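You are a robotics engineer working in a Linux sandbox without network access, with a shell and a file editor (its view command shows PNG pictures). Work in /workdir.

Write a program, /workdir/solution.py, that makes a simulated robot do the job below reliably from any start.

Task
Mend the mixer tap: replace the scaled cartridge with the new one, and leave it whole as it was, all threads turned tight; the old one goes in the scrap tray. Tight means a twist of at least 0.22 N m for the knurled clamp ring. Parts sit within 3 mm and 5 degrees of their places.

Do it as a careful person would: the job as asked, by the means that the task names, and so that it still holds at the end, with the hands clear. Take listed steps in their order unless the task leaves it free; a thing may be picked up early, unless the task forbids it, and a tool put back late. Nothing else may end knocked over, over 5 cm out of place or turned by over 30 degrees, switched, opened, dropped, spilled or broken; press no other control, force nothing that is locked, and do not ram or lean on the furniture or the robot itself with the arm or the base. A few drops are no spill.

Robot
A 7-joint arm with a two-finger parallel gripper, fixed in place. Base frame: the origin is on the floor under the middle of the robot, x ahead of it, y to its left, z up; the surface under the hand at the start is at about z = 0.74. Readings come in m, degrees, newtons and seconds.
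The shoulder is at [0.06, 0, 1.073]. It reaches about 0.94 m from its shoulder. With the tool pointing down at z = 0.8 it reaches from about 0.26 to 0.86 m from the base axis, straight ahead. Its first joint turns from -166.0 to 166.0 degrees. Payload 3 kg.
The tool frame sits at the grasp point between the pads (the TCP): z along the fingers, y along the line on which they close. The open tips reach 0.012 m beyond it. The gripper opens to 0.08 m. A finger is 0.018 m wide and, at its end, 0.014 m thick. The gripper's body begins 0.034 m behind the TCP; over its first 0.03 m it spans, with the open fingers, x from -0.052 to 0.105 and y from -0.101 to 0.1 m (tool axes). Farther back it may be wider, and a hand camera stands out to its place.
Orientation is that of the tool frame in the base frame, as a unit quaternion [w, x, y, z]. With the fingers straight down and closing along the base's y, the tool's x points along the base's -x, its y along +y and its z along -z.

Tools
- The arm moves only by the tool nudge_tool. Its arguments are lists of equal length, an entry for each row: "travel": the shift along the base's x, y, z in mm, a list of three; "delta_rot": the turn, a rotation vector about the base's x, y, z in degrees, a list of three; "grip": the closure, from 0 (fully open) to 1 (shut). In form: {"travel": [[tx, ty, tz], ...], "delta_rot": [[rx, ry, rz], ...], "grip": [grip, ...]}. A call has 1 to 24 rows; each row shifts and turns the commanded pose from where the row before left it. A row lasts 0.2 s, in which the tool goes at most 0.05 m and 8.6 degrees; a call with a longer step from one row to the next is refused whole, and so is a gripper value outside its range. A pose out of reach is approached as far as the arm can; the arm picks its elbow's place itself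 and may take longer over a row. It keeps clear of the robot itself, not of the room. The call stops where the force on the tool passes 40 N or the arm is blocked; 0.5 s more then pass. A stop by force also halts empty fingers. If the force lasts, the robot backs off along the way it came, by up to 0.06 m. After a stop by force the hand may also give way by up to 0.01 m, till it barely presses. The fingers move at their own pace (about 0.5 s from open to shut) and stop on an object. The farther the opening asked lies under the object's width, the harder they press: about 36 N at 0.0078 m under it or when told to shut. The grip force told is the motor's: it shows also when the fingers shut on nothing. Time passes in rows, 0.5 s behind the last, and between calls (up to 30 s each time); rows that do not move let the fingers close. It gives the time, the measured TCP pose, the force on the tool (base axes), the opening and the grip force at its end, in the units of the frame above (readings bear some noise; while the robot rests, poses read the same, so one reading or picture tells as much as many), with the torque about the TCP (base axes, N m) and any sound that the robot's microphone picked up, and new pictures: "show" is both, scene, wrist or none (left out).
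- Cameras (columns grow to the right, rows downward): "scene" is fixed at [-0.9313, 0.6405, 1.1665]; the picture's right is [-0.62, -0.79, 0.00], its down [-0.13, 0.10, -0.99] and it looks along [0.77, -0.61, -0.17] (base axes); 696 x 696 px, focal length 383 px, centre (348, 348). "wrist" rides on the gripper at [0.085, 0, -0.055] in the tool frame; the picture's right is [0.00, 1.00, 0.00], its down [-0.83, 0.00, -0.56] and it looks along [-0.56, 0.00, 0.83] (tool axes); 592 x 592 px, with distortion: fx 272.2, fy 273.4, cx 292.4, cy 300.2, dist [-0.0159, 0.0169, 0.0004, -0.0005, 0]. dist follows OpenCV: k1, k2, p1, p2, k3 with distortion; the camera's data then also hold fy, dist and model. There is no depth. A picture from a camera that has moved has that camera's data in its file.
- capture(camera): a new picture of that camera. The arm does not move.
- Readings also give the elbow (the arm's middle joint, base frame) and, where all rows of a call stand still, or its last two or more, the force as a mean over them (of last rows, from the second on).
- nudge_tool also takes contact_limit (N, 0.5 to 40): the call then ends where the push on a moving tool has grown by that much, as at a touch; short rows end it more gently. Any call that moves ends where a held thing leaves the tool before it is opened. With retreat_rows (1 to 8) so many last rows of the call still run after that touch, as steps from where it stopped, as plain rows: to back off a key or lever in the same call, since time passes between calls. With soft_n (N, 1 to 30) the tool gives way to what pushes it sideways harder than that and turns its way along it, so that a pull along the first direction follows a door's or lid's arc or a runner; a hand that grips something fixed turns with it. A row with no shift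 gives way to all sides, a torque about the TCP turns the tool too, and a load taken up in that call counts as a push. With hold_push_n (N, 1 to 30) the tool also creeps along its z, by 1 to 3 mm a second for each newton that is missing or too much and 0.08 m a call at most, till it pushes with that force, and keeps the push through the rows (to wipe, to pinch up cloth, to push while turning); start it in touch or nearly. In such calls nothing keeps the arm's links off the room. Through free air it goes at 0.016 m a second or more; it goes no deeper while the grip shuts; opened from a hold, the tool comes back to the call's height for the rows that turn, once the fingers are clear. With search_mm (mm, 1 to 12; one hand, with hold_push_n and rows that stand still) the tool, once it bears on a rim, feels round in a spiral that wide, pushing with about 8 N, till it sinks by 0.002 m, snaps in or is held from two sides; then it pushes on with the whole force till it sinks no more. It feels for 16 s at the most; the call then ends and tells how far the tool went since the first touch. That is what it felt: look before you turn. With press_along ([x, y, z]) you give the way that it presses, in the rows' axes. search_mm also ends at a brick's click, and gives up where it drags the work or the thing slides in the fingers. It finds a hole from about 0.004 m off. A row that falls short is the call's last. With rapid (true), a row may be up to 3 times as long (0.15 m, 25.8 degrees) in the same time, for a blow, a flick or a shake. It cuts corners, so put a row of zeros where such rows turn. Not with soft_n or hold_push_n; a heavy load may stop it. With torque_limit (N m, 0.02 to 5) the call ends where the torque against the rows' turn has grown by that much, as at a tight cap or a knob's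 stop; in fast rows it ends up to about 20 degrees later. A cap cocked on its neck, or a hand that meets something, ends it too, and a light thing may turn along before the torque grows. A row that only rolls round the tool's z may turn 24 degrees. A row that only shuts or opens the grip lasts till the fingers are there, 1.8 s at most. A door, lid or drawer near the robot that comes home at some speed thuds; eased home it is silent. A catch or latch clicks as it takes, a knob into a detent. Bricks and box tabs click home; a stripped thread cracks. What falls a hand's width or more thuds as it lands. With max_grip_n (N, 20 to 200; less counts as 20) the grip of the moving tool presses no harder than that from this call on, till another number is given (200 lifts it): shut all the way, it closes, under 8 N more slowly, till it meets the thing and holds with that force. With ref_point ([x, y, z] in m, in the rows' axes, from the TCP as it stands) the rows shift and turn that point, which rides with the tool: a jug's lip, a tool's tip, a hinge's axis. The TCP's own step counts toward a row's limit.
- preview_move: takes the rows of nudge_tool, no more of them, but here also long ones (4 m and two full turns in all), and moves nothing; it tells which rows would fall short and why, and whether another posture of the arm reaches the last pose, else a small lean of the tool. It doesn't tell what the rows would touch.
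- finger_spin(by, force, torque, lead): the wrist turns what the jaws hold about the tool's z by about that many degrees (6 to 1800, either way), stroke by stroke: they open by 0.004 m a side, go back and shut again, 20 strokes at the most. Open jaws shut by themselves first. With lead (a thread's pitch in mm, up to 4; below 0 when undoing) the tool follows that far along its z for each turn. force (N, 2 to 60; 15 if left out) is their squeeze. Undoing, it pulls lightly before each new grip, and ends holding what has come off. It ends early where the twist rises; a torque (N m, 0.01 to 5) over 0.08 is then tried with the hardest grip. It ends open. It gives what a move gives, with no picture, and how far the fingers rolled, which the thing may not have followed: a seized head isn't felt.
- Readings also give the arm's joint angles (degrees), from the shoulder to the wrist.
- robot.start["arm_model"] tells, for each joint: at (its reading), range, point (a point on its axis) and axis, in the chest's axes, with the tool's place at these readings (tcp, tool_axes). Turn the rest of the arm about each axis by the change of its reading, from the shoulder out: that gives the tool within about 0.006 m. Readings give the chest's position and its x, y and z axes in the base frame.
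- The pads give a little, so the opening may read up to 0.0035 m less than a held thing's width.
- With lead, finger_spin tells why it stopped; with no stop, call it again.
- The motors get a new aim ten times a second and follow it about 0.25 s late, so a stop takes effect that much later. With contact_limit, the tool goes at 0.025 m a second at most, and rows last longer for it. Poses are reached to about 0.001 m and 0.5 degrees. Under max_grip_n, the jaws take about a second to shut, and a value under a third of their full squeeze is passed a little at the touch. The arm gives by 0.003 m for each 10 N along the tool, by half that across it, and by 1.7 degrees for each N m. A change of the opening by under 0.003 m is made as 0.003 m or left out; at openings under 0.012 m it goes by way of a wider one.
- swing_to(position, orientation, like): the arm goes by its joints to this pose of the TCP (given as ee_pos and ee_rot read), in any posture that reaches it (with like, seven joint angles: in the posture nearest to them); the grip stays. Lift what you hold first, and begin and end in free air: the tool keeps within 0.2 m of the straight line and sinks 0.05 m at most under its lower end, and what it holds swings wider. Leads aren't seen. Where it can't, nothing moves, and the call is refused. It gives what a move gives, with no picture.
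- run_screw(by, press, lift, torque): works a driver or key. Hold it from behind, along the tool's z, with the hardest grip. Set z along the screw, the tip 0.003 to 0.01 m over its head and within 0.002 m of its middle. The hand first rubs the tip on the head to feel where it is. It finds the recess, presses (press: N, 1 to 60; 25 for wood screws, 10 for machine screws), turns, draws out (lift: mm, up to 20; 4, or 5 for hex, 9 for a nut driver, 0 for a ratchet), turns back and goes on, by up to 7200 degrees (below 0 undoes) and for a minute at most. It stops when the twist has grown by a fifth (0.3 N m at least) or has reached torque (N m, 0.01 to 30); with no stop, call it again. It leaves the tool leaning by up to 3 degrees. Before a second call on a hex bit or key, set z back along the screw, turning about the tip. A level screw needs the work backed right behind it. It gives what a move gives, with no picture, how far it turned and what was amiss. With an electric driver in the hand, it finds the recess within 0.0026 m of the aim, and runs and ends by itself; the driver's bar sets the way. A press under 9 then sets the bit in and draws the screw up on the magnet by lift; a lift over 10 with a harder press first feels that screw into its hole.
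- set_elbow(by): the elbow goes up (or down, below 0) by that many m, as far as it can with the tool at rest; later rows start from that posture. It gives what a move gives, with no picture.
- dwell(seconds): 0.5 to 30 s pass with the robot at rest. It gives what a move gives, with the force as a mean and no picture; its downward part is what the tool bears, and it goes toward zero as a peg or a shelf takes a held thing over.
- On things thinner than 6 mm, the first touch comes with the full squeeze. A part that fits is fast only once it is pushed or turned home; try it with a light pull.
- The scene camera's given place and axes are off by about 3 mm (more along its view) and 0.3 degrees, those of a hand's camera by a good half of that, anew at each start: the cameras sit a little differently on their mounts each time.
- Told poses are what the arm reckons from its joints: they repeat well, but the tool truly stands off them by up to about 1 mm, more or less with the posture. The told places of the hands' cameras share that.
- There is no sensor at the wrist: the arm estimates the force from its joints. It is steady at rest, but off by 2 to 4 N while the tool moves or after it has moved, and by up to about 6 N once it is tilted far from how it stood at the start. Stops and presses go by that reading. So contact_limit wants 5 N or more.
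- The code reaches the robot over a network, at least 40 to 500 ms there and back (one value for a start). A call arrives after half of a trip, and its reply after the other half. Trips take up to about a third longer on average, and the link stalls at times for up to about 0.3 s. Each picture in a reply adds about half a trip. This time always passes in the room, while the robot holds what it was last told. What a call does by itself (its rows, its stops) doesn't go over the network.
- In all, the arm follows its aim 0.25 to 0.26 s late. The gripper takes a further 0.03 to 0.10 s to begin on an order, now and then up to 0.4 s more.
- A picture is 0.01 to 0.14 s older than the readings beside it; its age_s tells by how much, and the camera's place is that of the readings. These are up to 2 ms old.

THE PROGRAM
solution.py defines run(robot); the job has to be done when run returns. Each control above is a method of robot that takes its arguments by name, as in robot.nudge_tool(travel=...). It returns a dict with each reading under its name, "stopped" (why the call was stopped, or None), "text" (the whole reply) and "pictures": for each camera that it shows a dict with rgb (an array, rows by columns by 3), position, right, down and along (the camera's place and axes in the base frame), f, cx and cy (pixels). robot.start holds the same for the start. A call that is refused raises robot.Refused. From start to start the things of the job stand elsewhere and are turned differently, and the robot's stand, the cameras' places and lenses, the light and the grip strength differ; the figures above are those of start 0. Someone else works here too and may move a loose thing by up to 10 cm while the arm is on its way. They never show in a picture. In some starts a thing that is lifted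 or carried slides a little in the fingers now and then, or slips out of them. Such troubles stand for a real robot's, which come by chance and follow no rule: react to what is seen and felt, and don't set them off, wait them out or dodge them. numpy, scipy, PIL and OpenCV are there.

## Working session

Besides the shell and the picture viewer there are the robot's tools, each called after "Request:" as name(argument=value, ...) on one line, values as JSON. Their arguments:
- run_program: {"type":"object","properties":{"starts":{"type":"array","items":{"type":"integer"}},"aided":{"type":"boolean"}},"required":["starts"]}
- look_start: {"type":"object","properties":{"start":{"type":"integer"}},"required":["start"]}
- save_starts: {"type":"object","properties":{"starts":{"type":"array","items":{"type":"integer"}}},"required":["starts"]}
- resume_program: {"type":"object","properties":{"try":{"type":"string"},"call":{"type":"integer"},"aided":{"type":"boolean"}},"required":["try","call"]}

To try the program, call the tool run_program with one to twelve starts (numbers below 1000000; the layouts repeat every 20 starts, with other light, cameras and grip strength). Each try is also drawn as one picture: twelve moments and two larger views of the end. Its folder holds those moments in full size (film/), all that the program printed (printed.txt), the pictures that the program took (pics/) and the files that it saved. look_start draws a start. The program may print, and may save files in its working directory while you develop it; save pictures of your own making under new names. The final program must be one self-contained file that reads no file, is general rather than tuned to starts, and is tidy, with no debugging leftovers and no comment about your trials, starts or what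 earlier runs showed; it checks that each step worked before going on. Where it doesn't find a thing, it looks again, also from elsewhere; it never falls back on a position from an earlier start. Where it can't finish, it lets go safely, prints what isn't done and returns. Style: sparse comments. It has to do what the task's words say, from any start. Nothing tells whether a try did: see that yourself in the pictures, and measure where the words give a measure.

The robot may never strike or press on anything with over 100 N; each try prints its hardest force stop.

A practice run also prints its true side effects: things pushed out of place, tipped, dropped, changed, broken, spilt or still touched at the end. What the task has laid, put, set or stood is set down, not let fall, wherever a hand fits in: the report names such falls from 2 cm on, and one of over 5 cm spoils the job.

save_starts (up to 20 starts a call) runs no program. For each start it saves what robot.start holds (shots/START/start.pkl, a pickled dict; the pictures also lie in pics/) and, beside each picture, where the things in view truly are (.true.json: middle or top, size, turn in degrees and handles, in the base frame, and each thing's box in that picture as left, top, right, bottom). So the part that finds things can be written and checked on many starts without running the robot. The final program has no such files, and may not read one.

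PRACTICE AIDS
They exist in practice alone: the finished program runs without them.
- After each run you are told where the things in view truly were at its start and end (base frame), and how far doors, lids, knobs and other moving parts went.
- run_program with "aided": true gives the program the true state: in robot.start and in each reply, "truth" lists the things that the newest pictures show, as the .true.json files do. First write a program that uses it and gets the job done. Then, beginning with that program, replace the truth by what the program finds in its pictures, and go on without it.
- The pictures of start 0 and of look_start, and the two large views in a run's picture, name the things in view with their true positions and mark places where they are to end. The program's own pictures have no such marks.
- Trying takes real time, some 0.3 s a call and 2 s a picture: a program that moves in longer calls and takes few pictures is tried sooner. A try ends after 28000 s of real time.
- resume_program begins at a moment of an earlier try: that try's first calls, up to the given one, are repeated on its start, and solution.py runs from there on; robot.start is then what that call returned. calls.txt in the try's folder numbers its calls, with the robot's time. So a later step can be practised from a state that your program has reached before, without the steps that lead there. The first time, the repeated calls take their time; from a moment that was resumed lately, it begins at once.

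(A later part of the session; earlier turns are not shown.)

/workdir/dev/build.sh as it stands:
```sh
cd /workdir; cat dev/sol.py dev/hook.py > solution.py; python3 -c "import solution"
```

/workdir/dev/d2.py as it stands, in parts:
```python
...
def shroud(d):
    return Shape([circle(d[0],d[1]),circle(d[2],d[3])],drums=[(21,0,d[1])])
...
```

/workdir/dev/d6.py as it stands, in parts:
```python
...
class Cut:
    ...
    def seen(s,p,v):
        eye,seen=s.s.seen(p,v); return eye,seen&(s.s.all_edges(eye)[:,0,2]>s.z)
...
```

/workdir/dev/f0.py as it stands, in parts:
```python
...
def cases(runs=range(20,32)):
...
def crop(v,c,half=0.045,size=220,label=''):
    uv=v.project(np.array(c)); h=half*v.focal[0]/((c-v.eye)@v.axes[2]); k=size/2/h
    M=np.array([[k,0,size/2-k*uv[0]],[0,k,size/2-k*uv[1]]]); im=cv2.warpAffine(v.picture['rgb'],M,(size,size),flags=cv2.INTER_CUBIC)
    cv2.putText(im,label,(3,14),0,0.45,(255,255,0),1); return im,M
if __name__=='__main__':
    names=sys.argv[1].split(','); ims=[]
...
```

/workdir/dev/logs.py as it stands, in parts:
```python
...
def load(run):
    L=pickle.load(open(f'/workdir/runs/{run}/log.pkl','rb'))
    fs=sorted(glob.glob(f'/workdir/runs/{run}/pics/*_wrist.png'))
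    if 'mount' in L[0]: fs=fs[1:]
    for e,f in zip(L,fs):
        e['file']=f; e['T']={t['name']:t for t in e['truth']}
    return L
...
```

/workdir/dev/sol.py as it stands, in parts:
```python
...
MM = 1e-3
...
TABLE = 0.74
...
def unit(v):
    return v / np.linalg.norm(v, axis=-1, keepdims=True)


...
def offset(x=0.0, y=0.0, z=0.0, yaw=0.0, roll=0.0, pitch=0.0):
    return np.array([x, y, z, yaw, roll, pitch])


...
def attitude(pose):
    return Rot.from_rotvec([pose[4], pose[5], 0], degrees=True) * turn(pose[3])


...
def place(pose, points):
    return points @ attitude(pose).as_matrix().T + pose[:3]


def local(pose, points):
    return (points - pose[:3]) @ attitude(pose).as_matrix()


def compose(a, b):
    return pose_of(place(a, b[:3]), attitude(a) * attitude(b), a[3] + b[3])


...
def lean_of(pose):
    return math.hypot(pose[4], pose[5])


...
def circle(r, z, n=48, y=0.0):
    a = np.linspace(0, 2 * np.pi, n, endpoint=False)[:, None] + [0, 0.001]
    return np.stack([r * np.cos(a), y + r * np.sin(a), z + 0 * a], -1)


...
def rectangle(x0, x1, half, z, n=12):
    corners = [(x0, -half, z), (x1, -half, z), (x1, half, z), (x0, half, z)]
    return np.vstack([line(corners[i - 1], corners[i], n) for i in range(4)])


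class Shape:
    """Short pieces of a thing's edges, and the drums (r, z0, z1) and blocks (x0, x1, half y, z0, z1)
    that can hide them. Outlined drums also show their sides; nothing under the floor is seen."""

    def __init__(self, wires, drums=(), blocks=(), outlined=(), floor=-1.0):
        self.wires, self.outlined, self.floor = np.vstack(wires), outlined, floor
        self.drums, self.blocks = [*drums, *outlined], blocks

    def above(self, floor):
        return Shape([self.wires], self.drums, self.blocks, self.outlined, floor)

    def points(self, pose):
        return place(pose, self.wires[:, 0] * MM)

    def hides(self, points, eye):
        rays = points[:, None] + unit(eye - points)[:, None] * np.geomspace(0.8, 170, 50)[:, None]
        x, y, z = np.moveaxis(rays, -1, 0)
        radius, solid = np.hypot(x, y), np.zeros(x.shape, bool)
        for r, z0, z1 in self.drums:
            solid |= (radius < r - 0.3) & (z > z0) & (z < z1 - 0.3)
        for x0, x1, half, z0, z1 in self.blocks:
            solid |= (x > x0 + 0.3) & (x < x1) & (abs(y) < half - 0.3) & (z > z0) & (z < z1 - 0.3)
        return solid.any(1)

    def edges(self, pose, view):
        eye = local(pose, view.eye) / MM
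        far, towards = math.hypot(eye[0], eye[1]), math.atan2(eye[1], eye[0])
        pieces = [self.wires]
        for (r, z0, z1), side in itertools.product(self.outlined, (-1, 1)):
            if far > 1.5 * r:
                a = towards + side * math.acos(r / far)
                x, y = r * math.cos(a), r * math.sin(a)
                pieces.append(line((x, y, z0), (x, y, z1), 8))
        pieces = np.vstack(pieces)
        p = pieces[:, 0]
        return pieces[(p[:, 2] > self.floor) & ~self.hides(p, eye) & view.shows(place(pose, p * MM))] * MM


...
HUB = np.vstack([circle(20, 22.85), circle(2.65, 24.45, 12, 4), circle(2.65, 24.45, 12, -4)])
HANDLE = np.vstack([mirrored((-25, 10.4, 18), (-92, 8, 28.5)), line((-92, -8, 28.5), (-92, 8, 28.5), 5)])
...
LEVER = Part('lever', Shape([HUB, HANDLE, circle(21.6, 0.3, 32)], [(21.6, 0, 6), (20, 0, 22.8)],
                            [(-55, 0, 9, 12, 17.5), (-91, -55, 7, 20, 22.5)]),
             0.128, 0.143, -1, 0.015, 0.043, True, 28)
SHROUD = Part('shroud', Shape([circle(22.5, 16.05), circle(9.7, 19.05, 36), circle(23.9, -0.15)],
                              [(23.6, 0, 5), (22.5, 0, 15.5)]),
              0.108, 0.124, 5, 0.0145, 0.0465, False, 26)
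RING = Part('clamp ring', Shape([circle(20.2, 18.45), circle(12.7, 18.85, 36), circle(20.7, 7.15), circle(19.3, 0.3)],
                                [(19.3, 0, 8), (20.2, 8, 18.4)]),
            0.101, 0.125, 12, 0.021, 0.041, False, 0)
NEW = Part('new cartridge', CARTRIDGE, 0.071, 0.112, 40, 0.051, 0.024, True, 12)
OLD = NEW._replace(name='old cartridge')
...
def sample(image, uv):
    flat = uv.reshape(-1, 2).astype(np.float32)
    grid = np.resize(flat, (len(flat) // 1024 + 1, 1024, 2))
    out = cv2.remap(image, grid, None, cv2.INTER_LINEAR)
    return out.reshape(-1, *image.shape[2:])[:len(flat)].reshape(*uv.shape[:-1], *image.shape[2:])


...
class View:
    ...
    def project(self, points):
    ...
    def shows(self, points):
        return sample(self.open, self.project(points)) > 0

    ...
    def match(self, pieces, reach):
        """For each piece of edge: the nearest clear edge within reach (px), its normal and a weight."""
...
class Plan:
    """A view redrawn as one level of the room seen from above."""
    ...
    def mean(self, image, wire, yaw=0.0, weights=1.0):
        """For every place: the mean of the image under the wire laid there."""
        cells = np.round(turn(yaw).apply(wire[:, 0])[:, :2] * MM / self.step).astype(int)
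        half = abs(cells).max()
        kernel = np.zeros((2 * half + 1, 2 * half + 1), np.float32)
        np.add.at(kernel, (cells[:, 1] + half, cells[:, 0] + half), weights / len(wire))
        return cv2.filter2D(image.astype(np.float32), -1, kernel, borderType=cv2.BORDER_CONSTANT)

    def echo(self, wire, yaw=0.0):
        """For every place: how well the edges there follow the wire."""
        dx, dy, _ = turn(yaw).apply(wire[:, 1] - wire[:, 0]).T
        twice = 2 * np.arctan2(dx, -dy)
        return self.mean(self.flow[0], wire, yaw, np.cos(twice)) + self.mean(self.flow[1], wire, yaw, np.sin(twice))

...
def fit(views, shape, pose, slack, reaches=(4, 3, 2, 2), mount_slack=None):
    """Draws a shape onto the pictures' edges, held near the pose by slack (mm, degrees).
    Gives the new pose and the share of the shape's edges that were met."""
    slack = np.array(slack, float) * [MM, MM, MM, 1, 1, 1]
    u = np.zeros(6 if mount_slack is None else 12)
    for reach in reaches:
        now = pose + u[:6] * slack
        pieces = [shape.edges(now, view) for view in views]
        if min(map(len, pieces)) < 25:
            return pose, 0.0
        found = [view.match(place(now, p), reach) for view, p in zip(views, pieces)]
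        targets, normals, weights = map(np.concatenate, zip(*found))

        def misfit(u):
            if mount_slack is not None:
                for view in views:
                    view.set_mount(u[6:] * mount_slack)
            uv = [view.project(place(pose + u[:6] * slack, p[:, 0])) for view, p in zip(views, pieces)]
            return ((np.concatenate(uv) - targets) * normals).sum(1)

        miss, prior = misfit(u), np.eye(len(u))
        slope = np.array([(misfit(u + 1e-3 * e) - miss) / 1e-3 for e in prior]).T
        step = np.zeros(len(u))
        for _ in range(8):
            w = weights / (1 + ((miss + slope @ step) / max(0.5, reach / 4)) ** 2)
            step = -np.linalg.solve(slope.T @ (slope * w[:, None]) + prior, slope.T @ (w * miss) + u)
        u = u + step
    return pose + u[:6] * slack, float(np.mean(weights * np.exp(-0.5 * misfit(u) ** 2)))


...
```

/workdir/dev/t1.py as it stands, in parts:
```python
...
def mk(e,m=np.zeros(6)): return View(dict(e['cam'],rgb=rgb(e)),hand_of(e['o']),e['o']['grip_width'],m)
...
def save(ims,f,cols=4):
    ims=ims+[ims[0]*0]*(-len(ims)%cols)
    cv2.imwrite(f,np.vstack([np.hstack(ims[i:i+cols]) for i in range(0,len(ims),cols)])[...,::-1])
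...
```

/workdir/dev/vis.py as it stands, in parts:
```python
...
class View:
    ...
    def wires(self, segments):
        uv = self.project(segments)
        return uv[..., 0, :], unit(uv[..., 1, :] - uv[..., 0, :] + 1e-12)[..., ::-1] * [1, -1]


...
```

View /tmp/b.png

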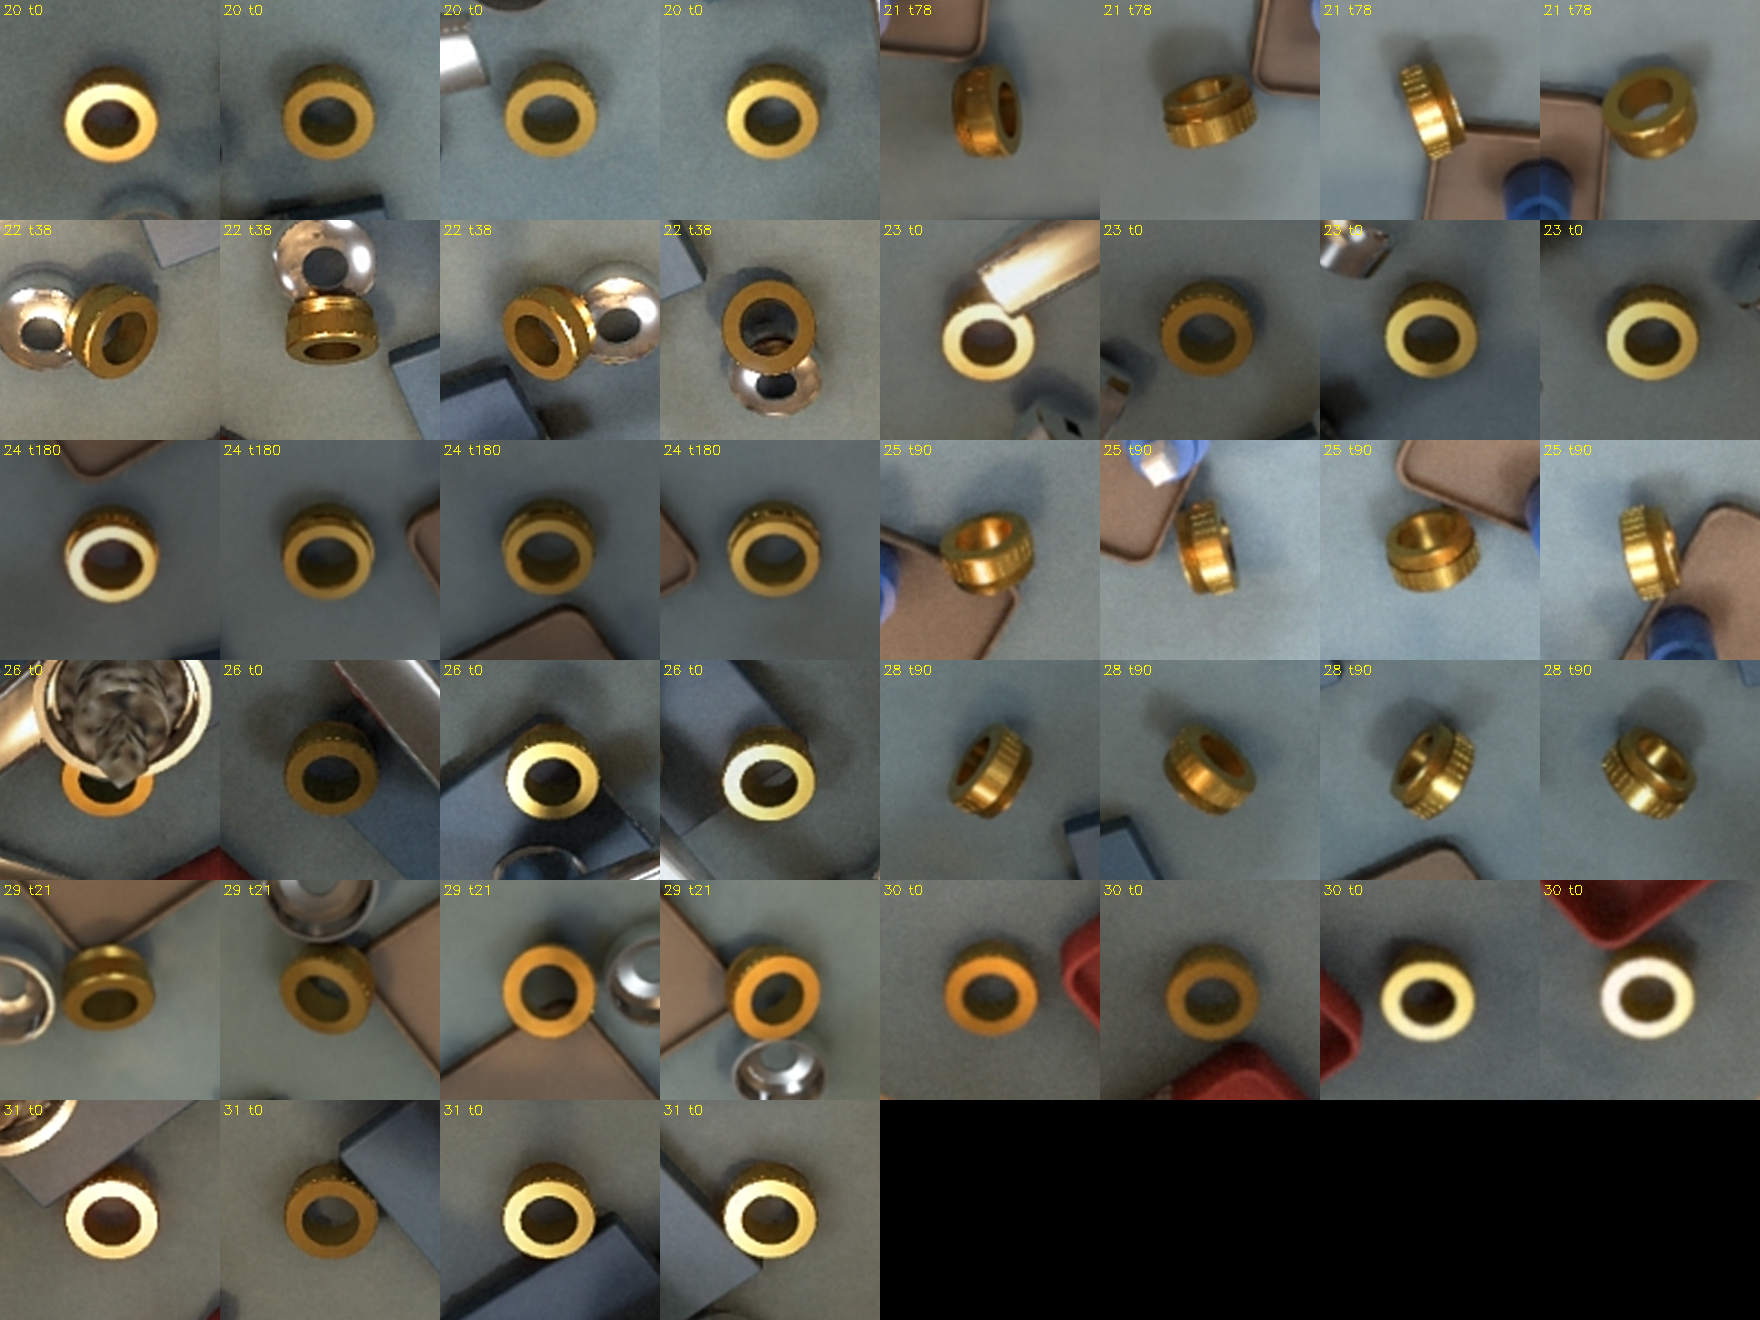

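View /tmp/a.png

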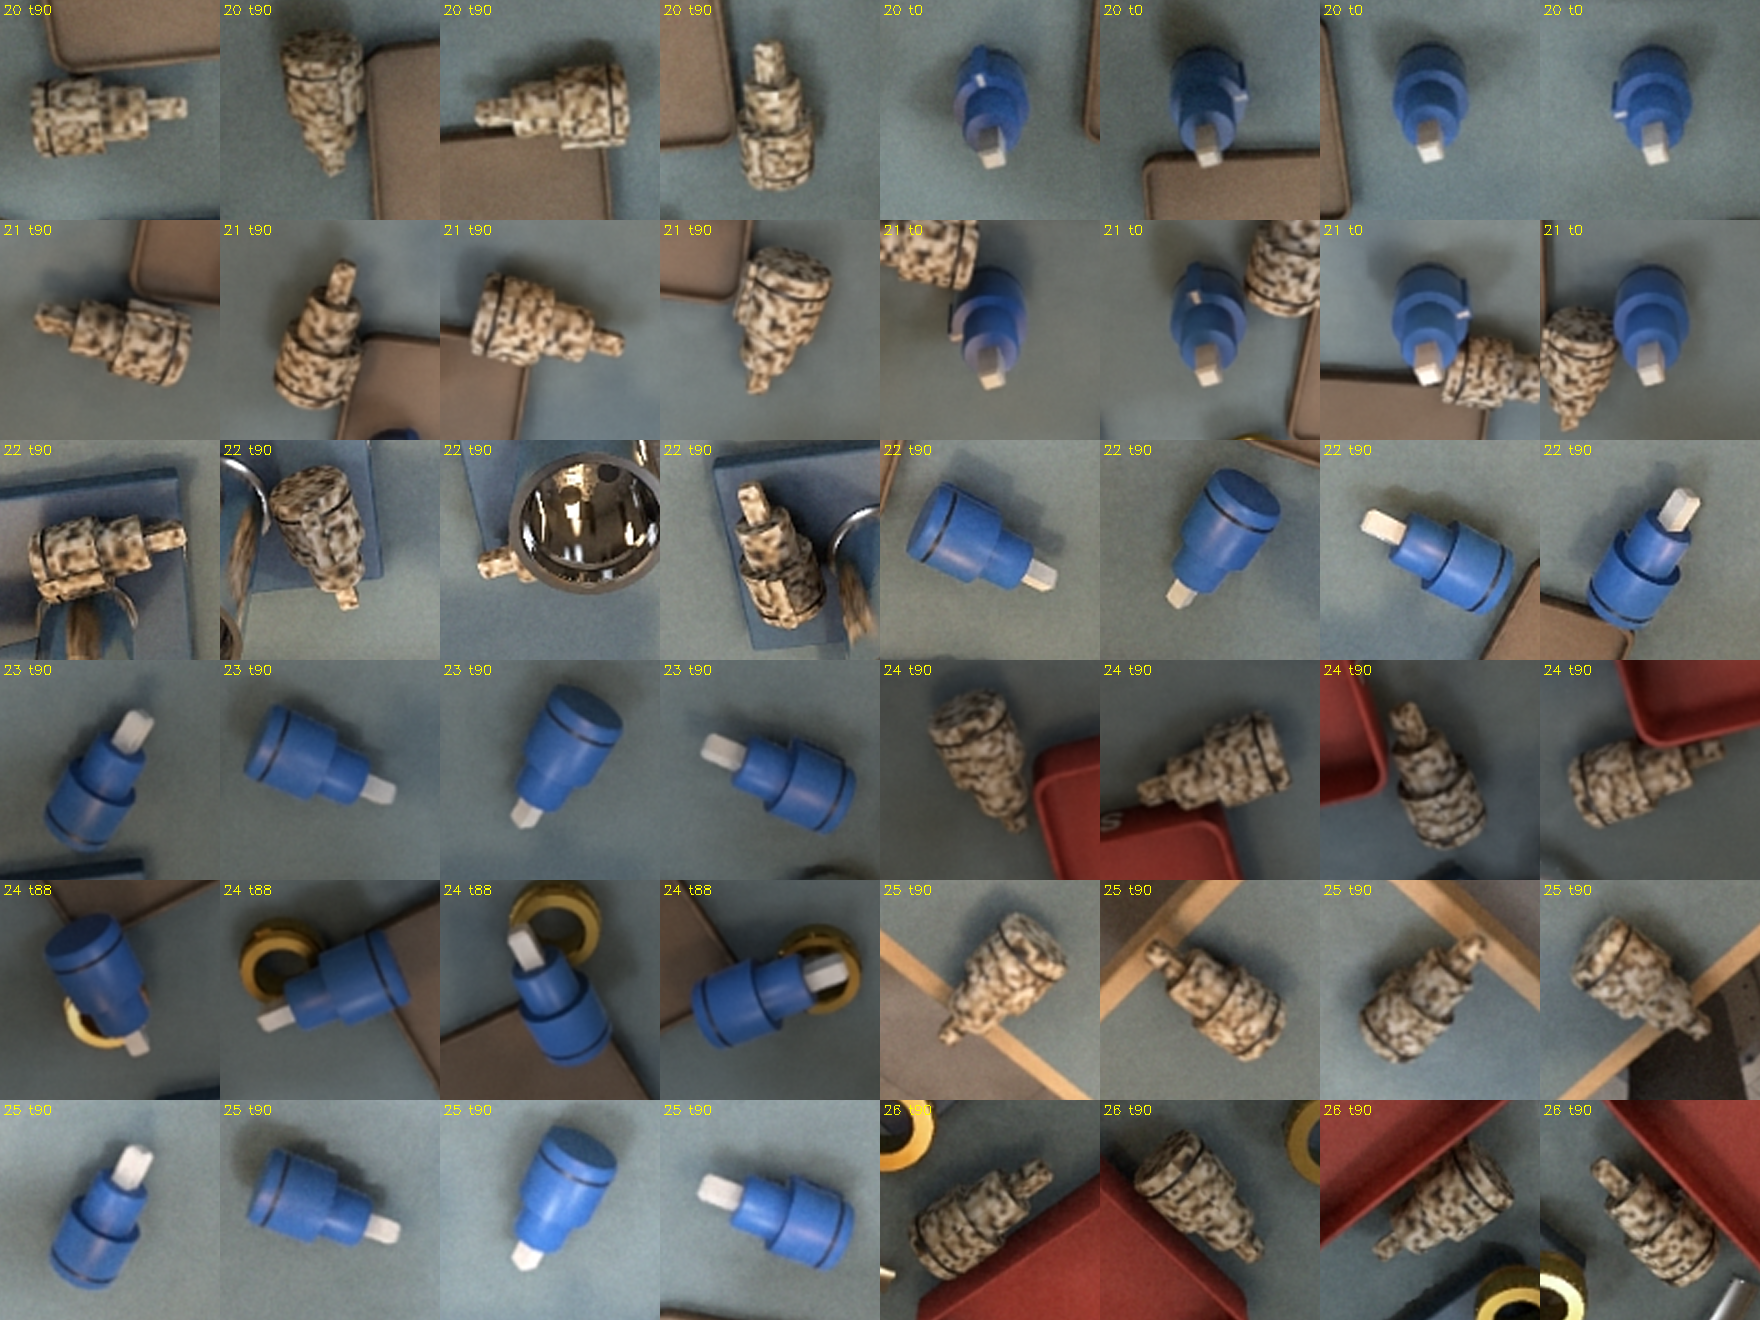

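```bash
cd /workdir; python3 - <<'E'
s=open('dev/sol.py').read()
old=s[s.index("class Shape:"):s.index("    def edges(self, pose, view):")]
new='''class Shape:
    """Short pieces of a thing's edges, and the drums (r, z0, z1), less their bores, and blocks
    (x0, x1, half y, z0, z1) that can hide them. Outlined drums also show their sides; nothing
    under the floor is seen."""

    def __init__(self, wires, drums=(), blocks=(), outlined=(), bores=(), floor=-1.0):
        self.wires, self.outlined, self.floor = np.vstack(wires), outlined, floor
        self.drums, self.blocks, self.bores = [*drums, *outlined], blocks, bores

    def above(self, floor):
        return Shape([self.wires], self.drums, self.blocks, self.outlined, self.bores, floor)

    def points(self, pose):
        return place(pose, self.wires[:, 0] * MM)

    def hides(self, points, eye):
        rays = points[:, None] + unit(eye - points)[:, None] * np.geomspace(0.8, 170, 50)[:, None]
        x, y, z = np.moveaxis(rays, -1, 0)
        radius, solid = np.hypot(x, y), np.zeros(x.shape, bool)
        for r, z0, z1 in self.drums:
            solid |= (radius < r - 0.3) & (z > z0) & (z < z1 - 0.3)
        for r, z0, z1 in self.bores:
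            solid &= (radius > r + 0.3) | (z < z0) | (z > z1)
        for x0, x1, half, z0, z1 in self.blocks:
            solid |= (x > x0 + 0.3) & (x < x1) & (abs(y) < half - 0.3) & (z > z0) & (z < z1 - 0.3)
        return solid.any(1)

'''
s=s.replace(old,new)
s=s.replace("        now = pose + u[:6] * slack\n","        now = compose(pose, u[:6] * slack)\n")
s=s.replace("uv = [view.project(place(pose + u[:6] * slack, p[:, 0])) for view, p in zip(views, pieces)]",
            "uv = [view.project(place(pose, place(u[:6] * slack, p[:, 0]))) for view, p in zip(views, pieces)]")
s=s.replace("    return pose + u[:6] * slack, float(","    return compose(pose, u[:6] * slack), float(")
open('dev/sol.py','w').write(s)
E
cat > dev/f1.py <<'E'
from f0 import *
LOOSE={
 LEVER.name: Shape([HUB, HANDLE, circle(21.6, 0), rectangle(-4.6,4.6,4.6,0,5)], [(21.6, 0.3, 6), (20, 0.3, 22.8)], [(-55, 0, 9, 12, 17.5), (-91, -55, 7, 20, 22.5)]),
 SHROUD.name: Shape([circle(22.5, 16.05), circle(9.7, 19.05, 36), circle(23.9, -0.15), circle(21.3,0), circle(9.7,16,36)], [(23.6, 0, 5), (22.5, 0, 15.5),(16,15,19)], bores=[(21.3,-1,16.2),(9.7,0,20)]),
 RING.name: Shape([circle(20.2, 18.45), circle(12.7, 18.85, 36), circle(20.7, 7.15), circle(19.3, 0.3), circle(12.7,0,36)], outlined=[(19.3, 0, 7), (20.4, 7, 18.4)], bores=[(12.7,-1,20)]),
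 NEW.name: Shape([circle(17.3, 29.5), circle(11.7, 50, 36), circle(11.7, 29.5, 24), circle(17.2, 2.1, 36)], outlined=[(17.2, 2, 29.5), (11.7, 29.5, 50),(5.4,50,68)]),
}
LOOSE[OLD.name]=LOOSE[NEW.name]
HUBONLY=Shape([circle(20, 22.85), circle(21.6, 0), circle(5,0,16)], [(21.6, 0.3, 6), (20, 0.3, 22.8)])
MID={LEVER.name:12,SHROUD.name:9.5,RING.name:9.5,NEW.name:34,OLD.name:34}
def attitudes(n):
    k=np.arange(n)+0.5; t=np.degrees(np.arccos(1-2*k/n)); a=k*2.39996
    return [offset(roll=ti*math.cos(ai),pitch=ti*math.sin(ai)) for ti,ai in zip(t,a)]
def flat(plan,view,p):
    z=plan.points[0,0,2]
    return view.eye+(p-view.eye)*((z-view.eye[2])/(p[...,2:]-view.eye[2]))
def hypotheses(views,shape,mid,centre,span,n=300,keep=10):
    g=np.arange(-span,span,0.002); spots=centre+np.stack(np.meshgrid(g,g,np.arange(-0.02,0.021,0.002)),-1).reshape(-1,3)
    spots=spots[spots[:,2]>TABLE+0.005]
    plans=[Plan(v,centre,span+0.05,centre[2],0.0012) for v in views]
    cells=[(flat(p,v,spots)-p.points[0,0])[:,:2]/p.step for p,v in zip(plans,views)]
    found=[]
    for att in attitudes(n):
        pose=compose(att+np.r_[centre,0,0,0],offset(z=-mid*MM))
        sc=sum(sample(p.echo((flat(p,v,place(pose,shape.edges(pose,v)))-centre)/MM),c) for p,v,c in zip(plans,views,cells))
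        found.append((sc.max()/len(views),pose+np.r_[spots[sc.argmax()]-centre,0,0,0]))
    found.sort(key=lambda e:-e[0]); out=[]
    for s,p in found:
        if all(attitude(p).apply(Z)@attitude(q).apply(Z)<0.95 for _,q in out): out.append((s,p))
        if len(out)==keep: break
    return out
def spin(views,pose):
    yaws=range(0,360,3)
    sc=[np.mean([np.mean(v.match(h,2)[2]*v.shows(h[:,0])) for v in views]) for h in (place(compose(pose,offset(yaw=y)),HANDLE*MM) for y in yaws)]
    return compose(pose,offset(yaw=yaws[int(np.argmax(sc))]))
def solve(views,part,centre):
    shape=LOOSE[part.name]; res=[]
    for s,p in hypotheses(views,HUBONLY if part is LEVER else shape,MID[part.name],centre,0.06 if part is LEVER else 0.024):
        if part is LEVER: p=spin(views,fit(views,HUBONLY,p,(3,3,3,0,6,6))[0])
        q,sup=fit(views,shape,p,(3,3,3,5*(part is LEVER),6,6),(4,3,3,2,2)); res.append((sup,s,q))
    return sorted(res,key=lambda e:-e[0])
def overlay(v,shape,pose,c,half,label):
    im,M=crop(v,c,half,220,label)
    for u in v.project(place(pose,shape.edges(pose,v))[:,0]): cv2.circle(im,tuple(np.round((M@np.r_[u,1])*16).astype(int).tolist()),10,(0,255,0),-1,cv2.LINE_AA,4)
    return im
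if __name__=='__main__':
    names=sys.argv[1].split(','); ims=[]; rng=np.random.default_rng(0); R={}
    for c in cases():
        part=c['part']
        if part.name.split()[0] not in names: continue
        ctr=np.array(c['t']['centre']); views=[mk(e,c['mount']) for e in c['close']]; t0=time.time()
        res=solve(views,part,ctr+rng.normal(0,0.005,3)); sup,s,q=res[0]
        m=place(q,np.array([-35*(part is LEVER),0,15 if part is LEVER else MID[part.name]])*MM)
        other=[r for r in res if attitude(r[2]).apply(Z)@attitude(q).apply(Z)<0.9]
        print(c['s'],part.name,'true',c['t']['tilt'],'got %.0f'%lean_of(q),'err',(m-ctr)*1000,'sup %.2f echo %.2f'%(sup,s),'next',[('%.2f/%.2f t%.0f'%(r[0],r[1],lean_of(r[2]))) for r in other[:2]],'%.0fs'%(time.time()-t0),flush=True)
        R[c['s'],part.name]=q
        for v in views: ims.append(overlay(v,LOOSE[part.name],q,ctr,0.075 if part is LEVER else 0.045,'%d t%d'%(c['s'],c['t']['tilt'])))
    save(ims,f'/tmp/{names[0]}.png',8); pickle.dump(R,open(f'/tmp/{names[0]}.pkl','wb'))
E
cd dev; export OMP_NUM_THREADS=1; (python3 f1.py shroud,clamp > /tmp/o1 2>&1 &  python3 f1.py lever > /tmp/o2 2>&1; wait); cat /tmp/o1 /tmp/o2
```

```text
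20 shroud true 180 got 179 err [ 0.58 -0.98  0.61] sup 0.60 echo 0.62 next ['0.45/0.39 t152', '0.39/0.38 t150'] 4s
20 clamp ring true 0 got 1 err [ 0.49 -0.86  0.74] sup 0.79 echo 0.76 next ['0.66/0.81 t179', '0.66/0.86 t179'] 4s
21 shroud true 137 got 135 err [ 0.91 -0.98  0.27] sup 0.60 echo 0.54 next ['0.45/0.33 t41', '0.38/0.44 t80'] 4s
21 clamp ring true 78 got 80 err [ 0.36 -0.88  0.2 ] sup 0.73 echo 0.61 next ['0.60/0.54 t101', '0.48/0.43 t89'] 4s
22 shroud true 0 got 0 err [0.15 0.05 1.23] sup 0.75 echo 0.56 next ['0.45/0.44 t32', '0.42/0.47 t147'] 4s
22 clamp ring true 38 got 39 err [0.5  0.53 0.4 ] sup 0.79 echo 0.74 next ['0.68/0.73 t145', '0.66/0.64 t149'] 4s
23 shroud true 180 got 178 err [ 0.23 -1.64  0.91] sup 0.65 echo 0.68 next ['0.41/0.44 t35', '0.40/0.42 t31'] 4s
23 clamp ring true 0 got 0 err [-0.54 -1.23  0.42] sup 0.75 echo 0.82 next ['0.64/0.73 t179', '0.64/0.82 t180'] 4s
24 shroud true 0 got 0 err [ 1.09 -0.4   0.79] sup 0.65 echo 0.55 next ['0.38/0.42 t175', '0.37/0.42 t155'] 4s
24 clamp ring true 180 got 180 err [1.8  0.28 1.24] sup 0.79 echo 0.81 next ['0.77/0.88 t1', '0.77/0.83 t2'] 4s
25 shroud true 139 got 140 err [-1.37 -0.09  0.13] sup 0.59 echo 0.46 next ['0.47/0.37 t36', '0.41/0.32 t21'] 4s
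25 clamp ring true 90 got 91 err [-1.35 -0.15 -0.79] sup 0.65 echo 0.57 next ['0.52/0.48 t89', '0.42/0.39 t76'] 4s
26 shroud true 143 got 144 err [-1.8   0.52  0.49] sup 0.63 echo 0.58 next ['0.48/0.32 t34', '0.43/0.36 t28'] 4s
26 clamp ring true 0 got 2 err [-1.48  0.49  0.14] sup 0.71 echo 0.58 next ['0.61/0.64 t178', '0.60/0.60 t177'] 4s
27 shroud true 0 got 1 err [0.3  0.18 1.34] sup 0.76 echo 0.55 next ['0.40/0.39 t147', '0.38/0.48 t159'] 4s
28 shroud true 180 got 179 err [ 0.37 -0.49  0.5 ] sup 0.63 echo 0.69 next ['0.38/0.42 t24', '0.37/0.40 t22'] 4s
28 clamp ring true 90 got 92 err [-0.15 -0.65 -0.09] sup 0.74 echo 0.62 next ['0.60/0.51 t90', '0.42/0.46 t148'] 4s
29 shroud true 180 got 179 err [-0.62 -0.83 -0.42] sup 0.63 echo 0.71 next ['0.46/0.48 t155', '0.43/0.47 t29'] 4s
29 clamp ring true 21 got 23 err [-0.98 -0.76 -1.28] sup 0.71 echo 0.76 next ['0.61/0.82 t159', '0.59/0.72 t167'] 4s
30 shroud true 180 got 179 err [ 1.03  0.68 -0.72] sup 0.59 echo 0.69 next ['0.45/0.47 t153', '0.42/0.48 t149'] 4s
30 clamp ring true 0 got 3 err [0.85 0.93 0.59] sup 0.65 echo 0.85 next ['0.59/0.84 t178', '0.59/0.77 t179'] 4s
31 shroud true 180 got 179 err [ 0.41 -0.51  0.46] sup 0.56 echo 0.46 next ['0.40/0.37 t55', '0.37/0.34 t26'] 4s
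31 clamp ring true 0 got 1 err [ 0.64 -0.02  0.3 ] sup 0.79 echo 0.78 next ['0.69/0.74 t178', '0.67/0.82 t179'] 4s
20 lever true 0 got 1 err [ 0.36 -0.27  0.94] sup 0.66 echo 0.52 next ['0.44/0.39 t173', '0.33/0.44 t26'] 7s
21 lever true 0 got 1 err [ 0.9  -1.16  0.55] sup 0.67 echo 0.48 next ['0.42/0.40 t173', '0.37/0.38 t160'] 7s
22 lever true 0 got 1 err [-0.24 -0.35  0.4 ] sup 0.73 echo 0.51 next ['0.50/0.43 t172', '0.44/0.43 t164'] 6s
23 lever true 90 got 86 err [-0.89 -3.19 -1.64] sup 0.46 echo 0.38 next ['0.38/0.35 t85', '0.35/0.35 t111'] 7s
24 lever true 0 got 1 err [ 0.88 -0.6   0.29] sup 0.64 echo 0.44 next ['0.36/0.39 t31', '0.33/0.38 t119'] 6s
25 lever true 51 got 52 err [-1.65  0.16  0.11] sup 0.55 echo 0.43 next ['0.44/0.43 t131', '0.42/0.45 t89'] 7s
26 lever true 177 got 174 err [-1.07  0.79  0.65] sup 0.63 echo 0.55 next ['0.44/0.43 t16', '0.41/0.41 t37'] 7s
27 lever true 23 got 23 err [0.23 0.36 1.12] sup 0.72 echo 0.50 next ['0.51/0.47 t163', '0.48/0.49 t168'] 7s
28 lever true 177 got 174 err [-0.15 -0.86  1.28] sup 0.68 echo 0.70 next ['0.45/0.58 t19', '0.42/0.58 t11'] 7s
29 lever true 173 got 170 err [-0.07 -0.57  0.03] sup 0.62 echo 0.52 next ['0.41/0.61 t5', '0.41/0.51 t5'] 7s
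30 lever true 0 got 1 err [ 0.46  0.65 -1.36] sup 0.63 echo 0.56 next ['0.41/0.39 t172', '0.37/0.41 t171'] 7s
31 lever true 26 got 27 err [-0.23 -0.45  0.8 ] sup 0.71 echo 0.54 next ['0.46/0.44 t153', '0.46/0.50 t149'] 7s
```

```bash
cd /workdir/dev; export OMP_NUM_THREADS=1; python3 f1.py old,new > /tmp/o1 2>&1 &
cd /workdir/dev; cat > f2.py <<'E'
from f1 import *
R=pickle.load(open('/tmp/shroud.pkl','rb'))
# per-circle refinement of r, z
def refine(name,circles,base):
    C=[c for c in cases() if c['part'].name==name]; V=[[mk(e,c['mount']) for e in c['close']] for c in C]; P=[R[c['s'],name] for c in C]
    circles=[list(c) for c in circles]
    for it in range(3):
        shape=Shape([circle(r,z) for r,z in circles],**base(circles))
        P=[fit(v,shape,p,(1,1,1,0,2,2),(2,2))[0] for v,p in zip(V,P)]
        for c in circles:
            best=[]
            for dr in np.arange(-1,1.01,0.25):
                for dz in np.arange(-1,1.01,0.5):
                    sh=Shape([circle(c[0]+dr,c[1]+dz)],**base(circles)); sh.outlined=(); tot=n=0
                    for v,p in zip(V,P):
                        for w in v:
                            e=place(p,Shape([circle(*c)],drums=sh.drums,bores=sh.bores).edges(p,w)*0+0) if False else None
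                            key=(id(w),tuple(c))
                            if key not in VIS:
                                pts=circle(*c); eye=local(p,w.eye)/MM; VIS[key]=~shape.hides(pts[:,0],eye)
                            pc=place(p,circle(c[0]+dr,c[1]+dz)[VIS[key]]*MM)
                            if len(pc)==0: continue
                            t,nrm,wt=w.match(pc,2); miss=((w.project(pc[:,0])-t)*nrm).sum(1); tot+=(wt*np.exp(-miss**2)).sum(); n+=len(pc)
                    best.append((tot/n,dr,dz))
            s,dr,dz=max(best); print(it,c,'->',dr,dz,'%.2f'%s,n,flush=True); c[0]+=dr; c[1]+=dz
VIS={}
refine(RING.name,[(20.2,18.45),(12.7,18.85),(20.7,7.15),(19,0.3),(12.7,0),(19,7)],lambda c: dict(outlined=[(c[3][0]-.1,.3,7),(20.3,7.3,18.4)],bores=[(12.7,-1,20)]))
E
python3 f2.py; wait; cat /tmp/o1
```

```text
0 [20.2, 18.45] -> 0.25 -0.5 0.68 1878
0 [12.7, 18.85] -> -0.25 0.0 0.78 1737
0 [20.7, 7.15] -> 0.0 -0.5 0.48 1195
0 [19, 0.3] -> 0.0 0.5 0.71 1157
0 [12.7, 0] -> 0.75 0.5 0.61 970
0 [19, 7] -> 1.0 0.5 0.47 294
1 [np.float64(20.45), np.float64(17.95)] -> 0.0 0.0 0.69 1868
1 [np.float64(12.45), np.float64(18.85)] -> -0.25 0.0 0.80 1756
1 [np.float64(20.7), np.float64(6.65)] -> 0.0 0.0 0.48 1195
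1 [np.float64(19.0), np.float64(0.8)] -> 0.0 0.0 0.71 1045
1 [np.float64(13.45), np.float64(0.5)] -> -0.25 0.0 0.64 462
1 [np.float64(20.0), np.float64(7.5)] -> 0.5 -0.5 0.47 1020
2 [np.float64(20.45), np.float64(17.95)] -> 0.0 0.0 0.69 1868
2 [np.float64(12.2), np.float64(18.85)] -> 0.0 0.0 0.80 1756
2 [np.float64(20.7), np.float64(6.65)] -> 0.0 0.0 0.48 1195
2 [np.float64(19.0), np.float64(0.8)] -> 0.0 0.0 0.71 1045
2 [np.float64(13.2), np.float64(0.5)] -> 0.0 0.5 0.67 839
2 [np.float64(20.5), np.float64(7.0)] -> 0.0 0.0 0.48 1155
20 old cartridge true 90 got 91 err [ 1.84 -1.14  0.11] sup 0.59 echo 0.36 next ['0.45/0.28 t170', '0.44/0.28 t8'] 4s
20 new cartridge true 0 got 1 err [ 1.22 -0.98  0.64] sup 0.71 echo 0.64 next ['0.43/0.36 t165', '0.43/0.43 t165'] 4s
21 old cartridge true 90 got 93 err [ 1.87 -0.63  0.2 ] sup 0.61 echo 0.35 next ['0.43/0.26 t167', '0.41/0.22 t5'] 4s
21 new cartridge true 0 got 1 err [ 0.66 -0.01  0.41] sup 0.73 echo 0.47 next ['0.41/0.45 t166', '0.40/0.37 t167'] 4s
22 old cartridge true 90 got 92 err [ 0.38 -0.17 -1.09] sup 0.59 echo 0.36 next ['0.45/0.27 t170', '0.43/0.30 t168'] 4s
22 new cartridge true 90 got 93 err [-0.57 -0.64  0.81] sup 0.70 echo 0.55 next ['0.36/0.28 t149', '0.35/0.32 t121'] 4s
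23 new cartridge true 90 got 93 err [-0.07 -2.55  0.53] sup 0.67 echo 0.36 next ['0.31/0.27 t165', '0.31/0.30 t175'] 4s
24 old cartridge true 90 got 92 err [ 1.17 -0.02  1.33] sup 0.61 echo 0.44 next ['0.46/0.29 t174', '0.42/0.23 t141'] 4s
24 new cartridge true 88 got 90 err [1.47 0.15 0.79] sup 0.61 echo 0.55 next ['0.35/0.33 t150', '0.34/0.31 t30'] 4s
25 old cartridge true 90 got 93 err [-0.57 -0.06  0.2 ] sup 0.61 echo 0.45 next ['0.43/0.25 t151', '0.40/0.26 t153'] 4s
25 new cartridge true 90 got 92 err [-1.01 -0.06 -0.09] sup 0.66 echo 0.49 next ['0.34/0.28 t154', '0.32/0.27 t162'] 4s
26 old cartridge true 90 got 92 err [-1.66  1.19  1.21] sup 0.61 echo 0.42 next ['0.46/0.25 t124', '0.44/0.25 t29'] 4s
26 new cartridge true 90 got 92 err [-0.58 -0.73  0.64] sup 0.64 echo 0.53 next ['0.36/0.27 t176', '0.36/0.29 t140'] 4s
27 old cartridge true 90 got 92 err [ 1.48 -0.11  0.58] sup 0.60 echo 0.37 next ['0.44/0.24 t150', '0.44/0.24 t16'] 4s
27 new cartridge true 90 got 92 err [ 0.    0.28 -0.15] sup 0.67 echo 0.53 next ['0.34/0.31 t166', '0.34/0.27 t51'] 4s
28 old cartridge true 18 got 12 err [-6.5  -2.69 -5.51] sup 0.32 echo 0.23 next ['0.31/0.23 t46', '0.30/0.25 t14'] 5s
29 old cartridge true 87 got 90 err [-0.51 -1.24 -1.67] sup 0.46 echo 0.34 next ['0.34/0.22 t177', '0.33/0.22 t21'] 4s
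29 new cartridge true 90 got 93 err [-0.63 -1.55 -0.17] sup 0.65 echo 0.39 next ['0.41/0.35 t154', '0.41/0.30 t158'] 4s
30 old cartridge true 90 got 93 err [-0.19  0.91  0.73] sup 0.57 echo 0.43 next ['0.40/0.30 t171', '0.36/0.27 t120'] 4s
30 new cartridge true 90 got 92 err [ 0.07  0.88 -0.41] sup 0.58 echo 0.46 next ['0.34/0.28 t138', '0.33/0.28 t155'] 4s
31 old cartridge true 90 got 91 err [ 1.1   0.47 -0.88] sup 0.65 echo 0.39 next ['0.48/0.25 t172', '0.43/0.22 t12'] 4s
31 new cartridge true 90 got 93 err [0.67 0.54 0.5 ] sup 0.69 echo 0.53 next ['0.37/0.30 t154', '0.33/0.29 t125'] 4s
```

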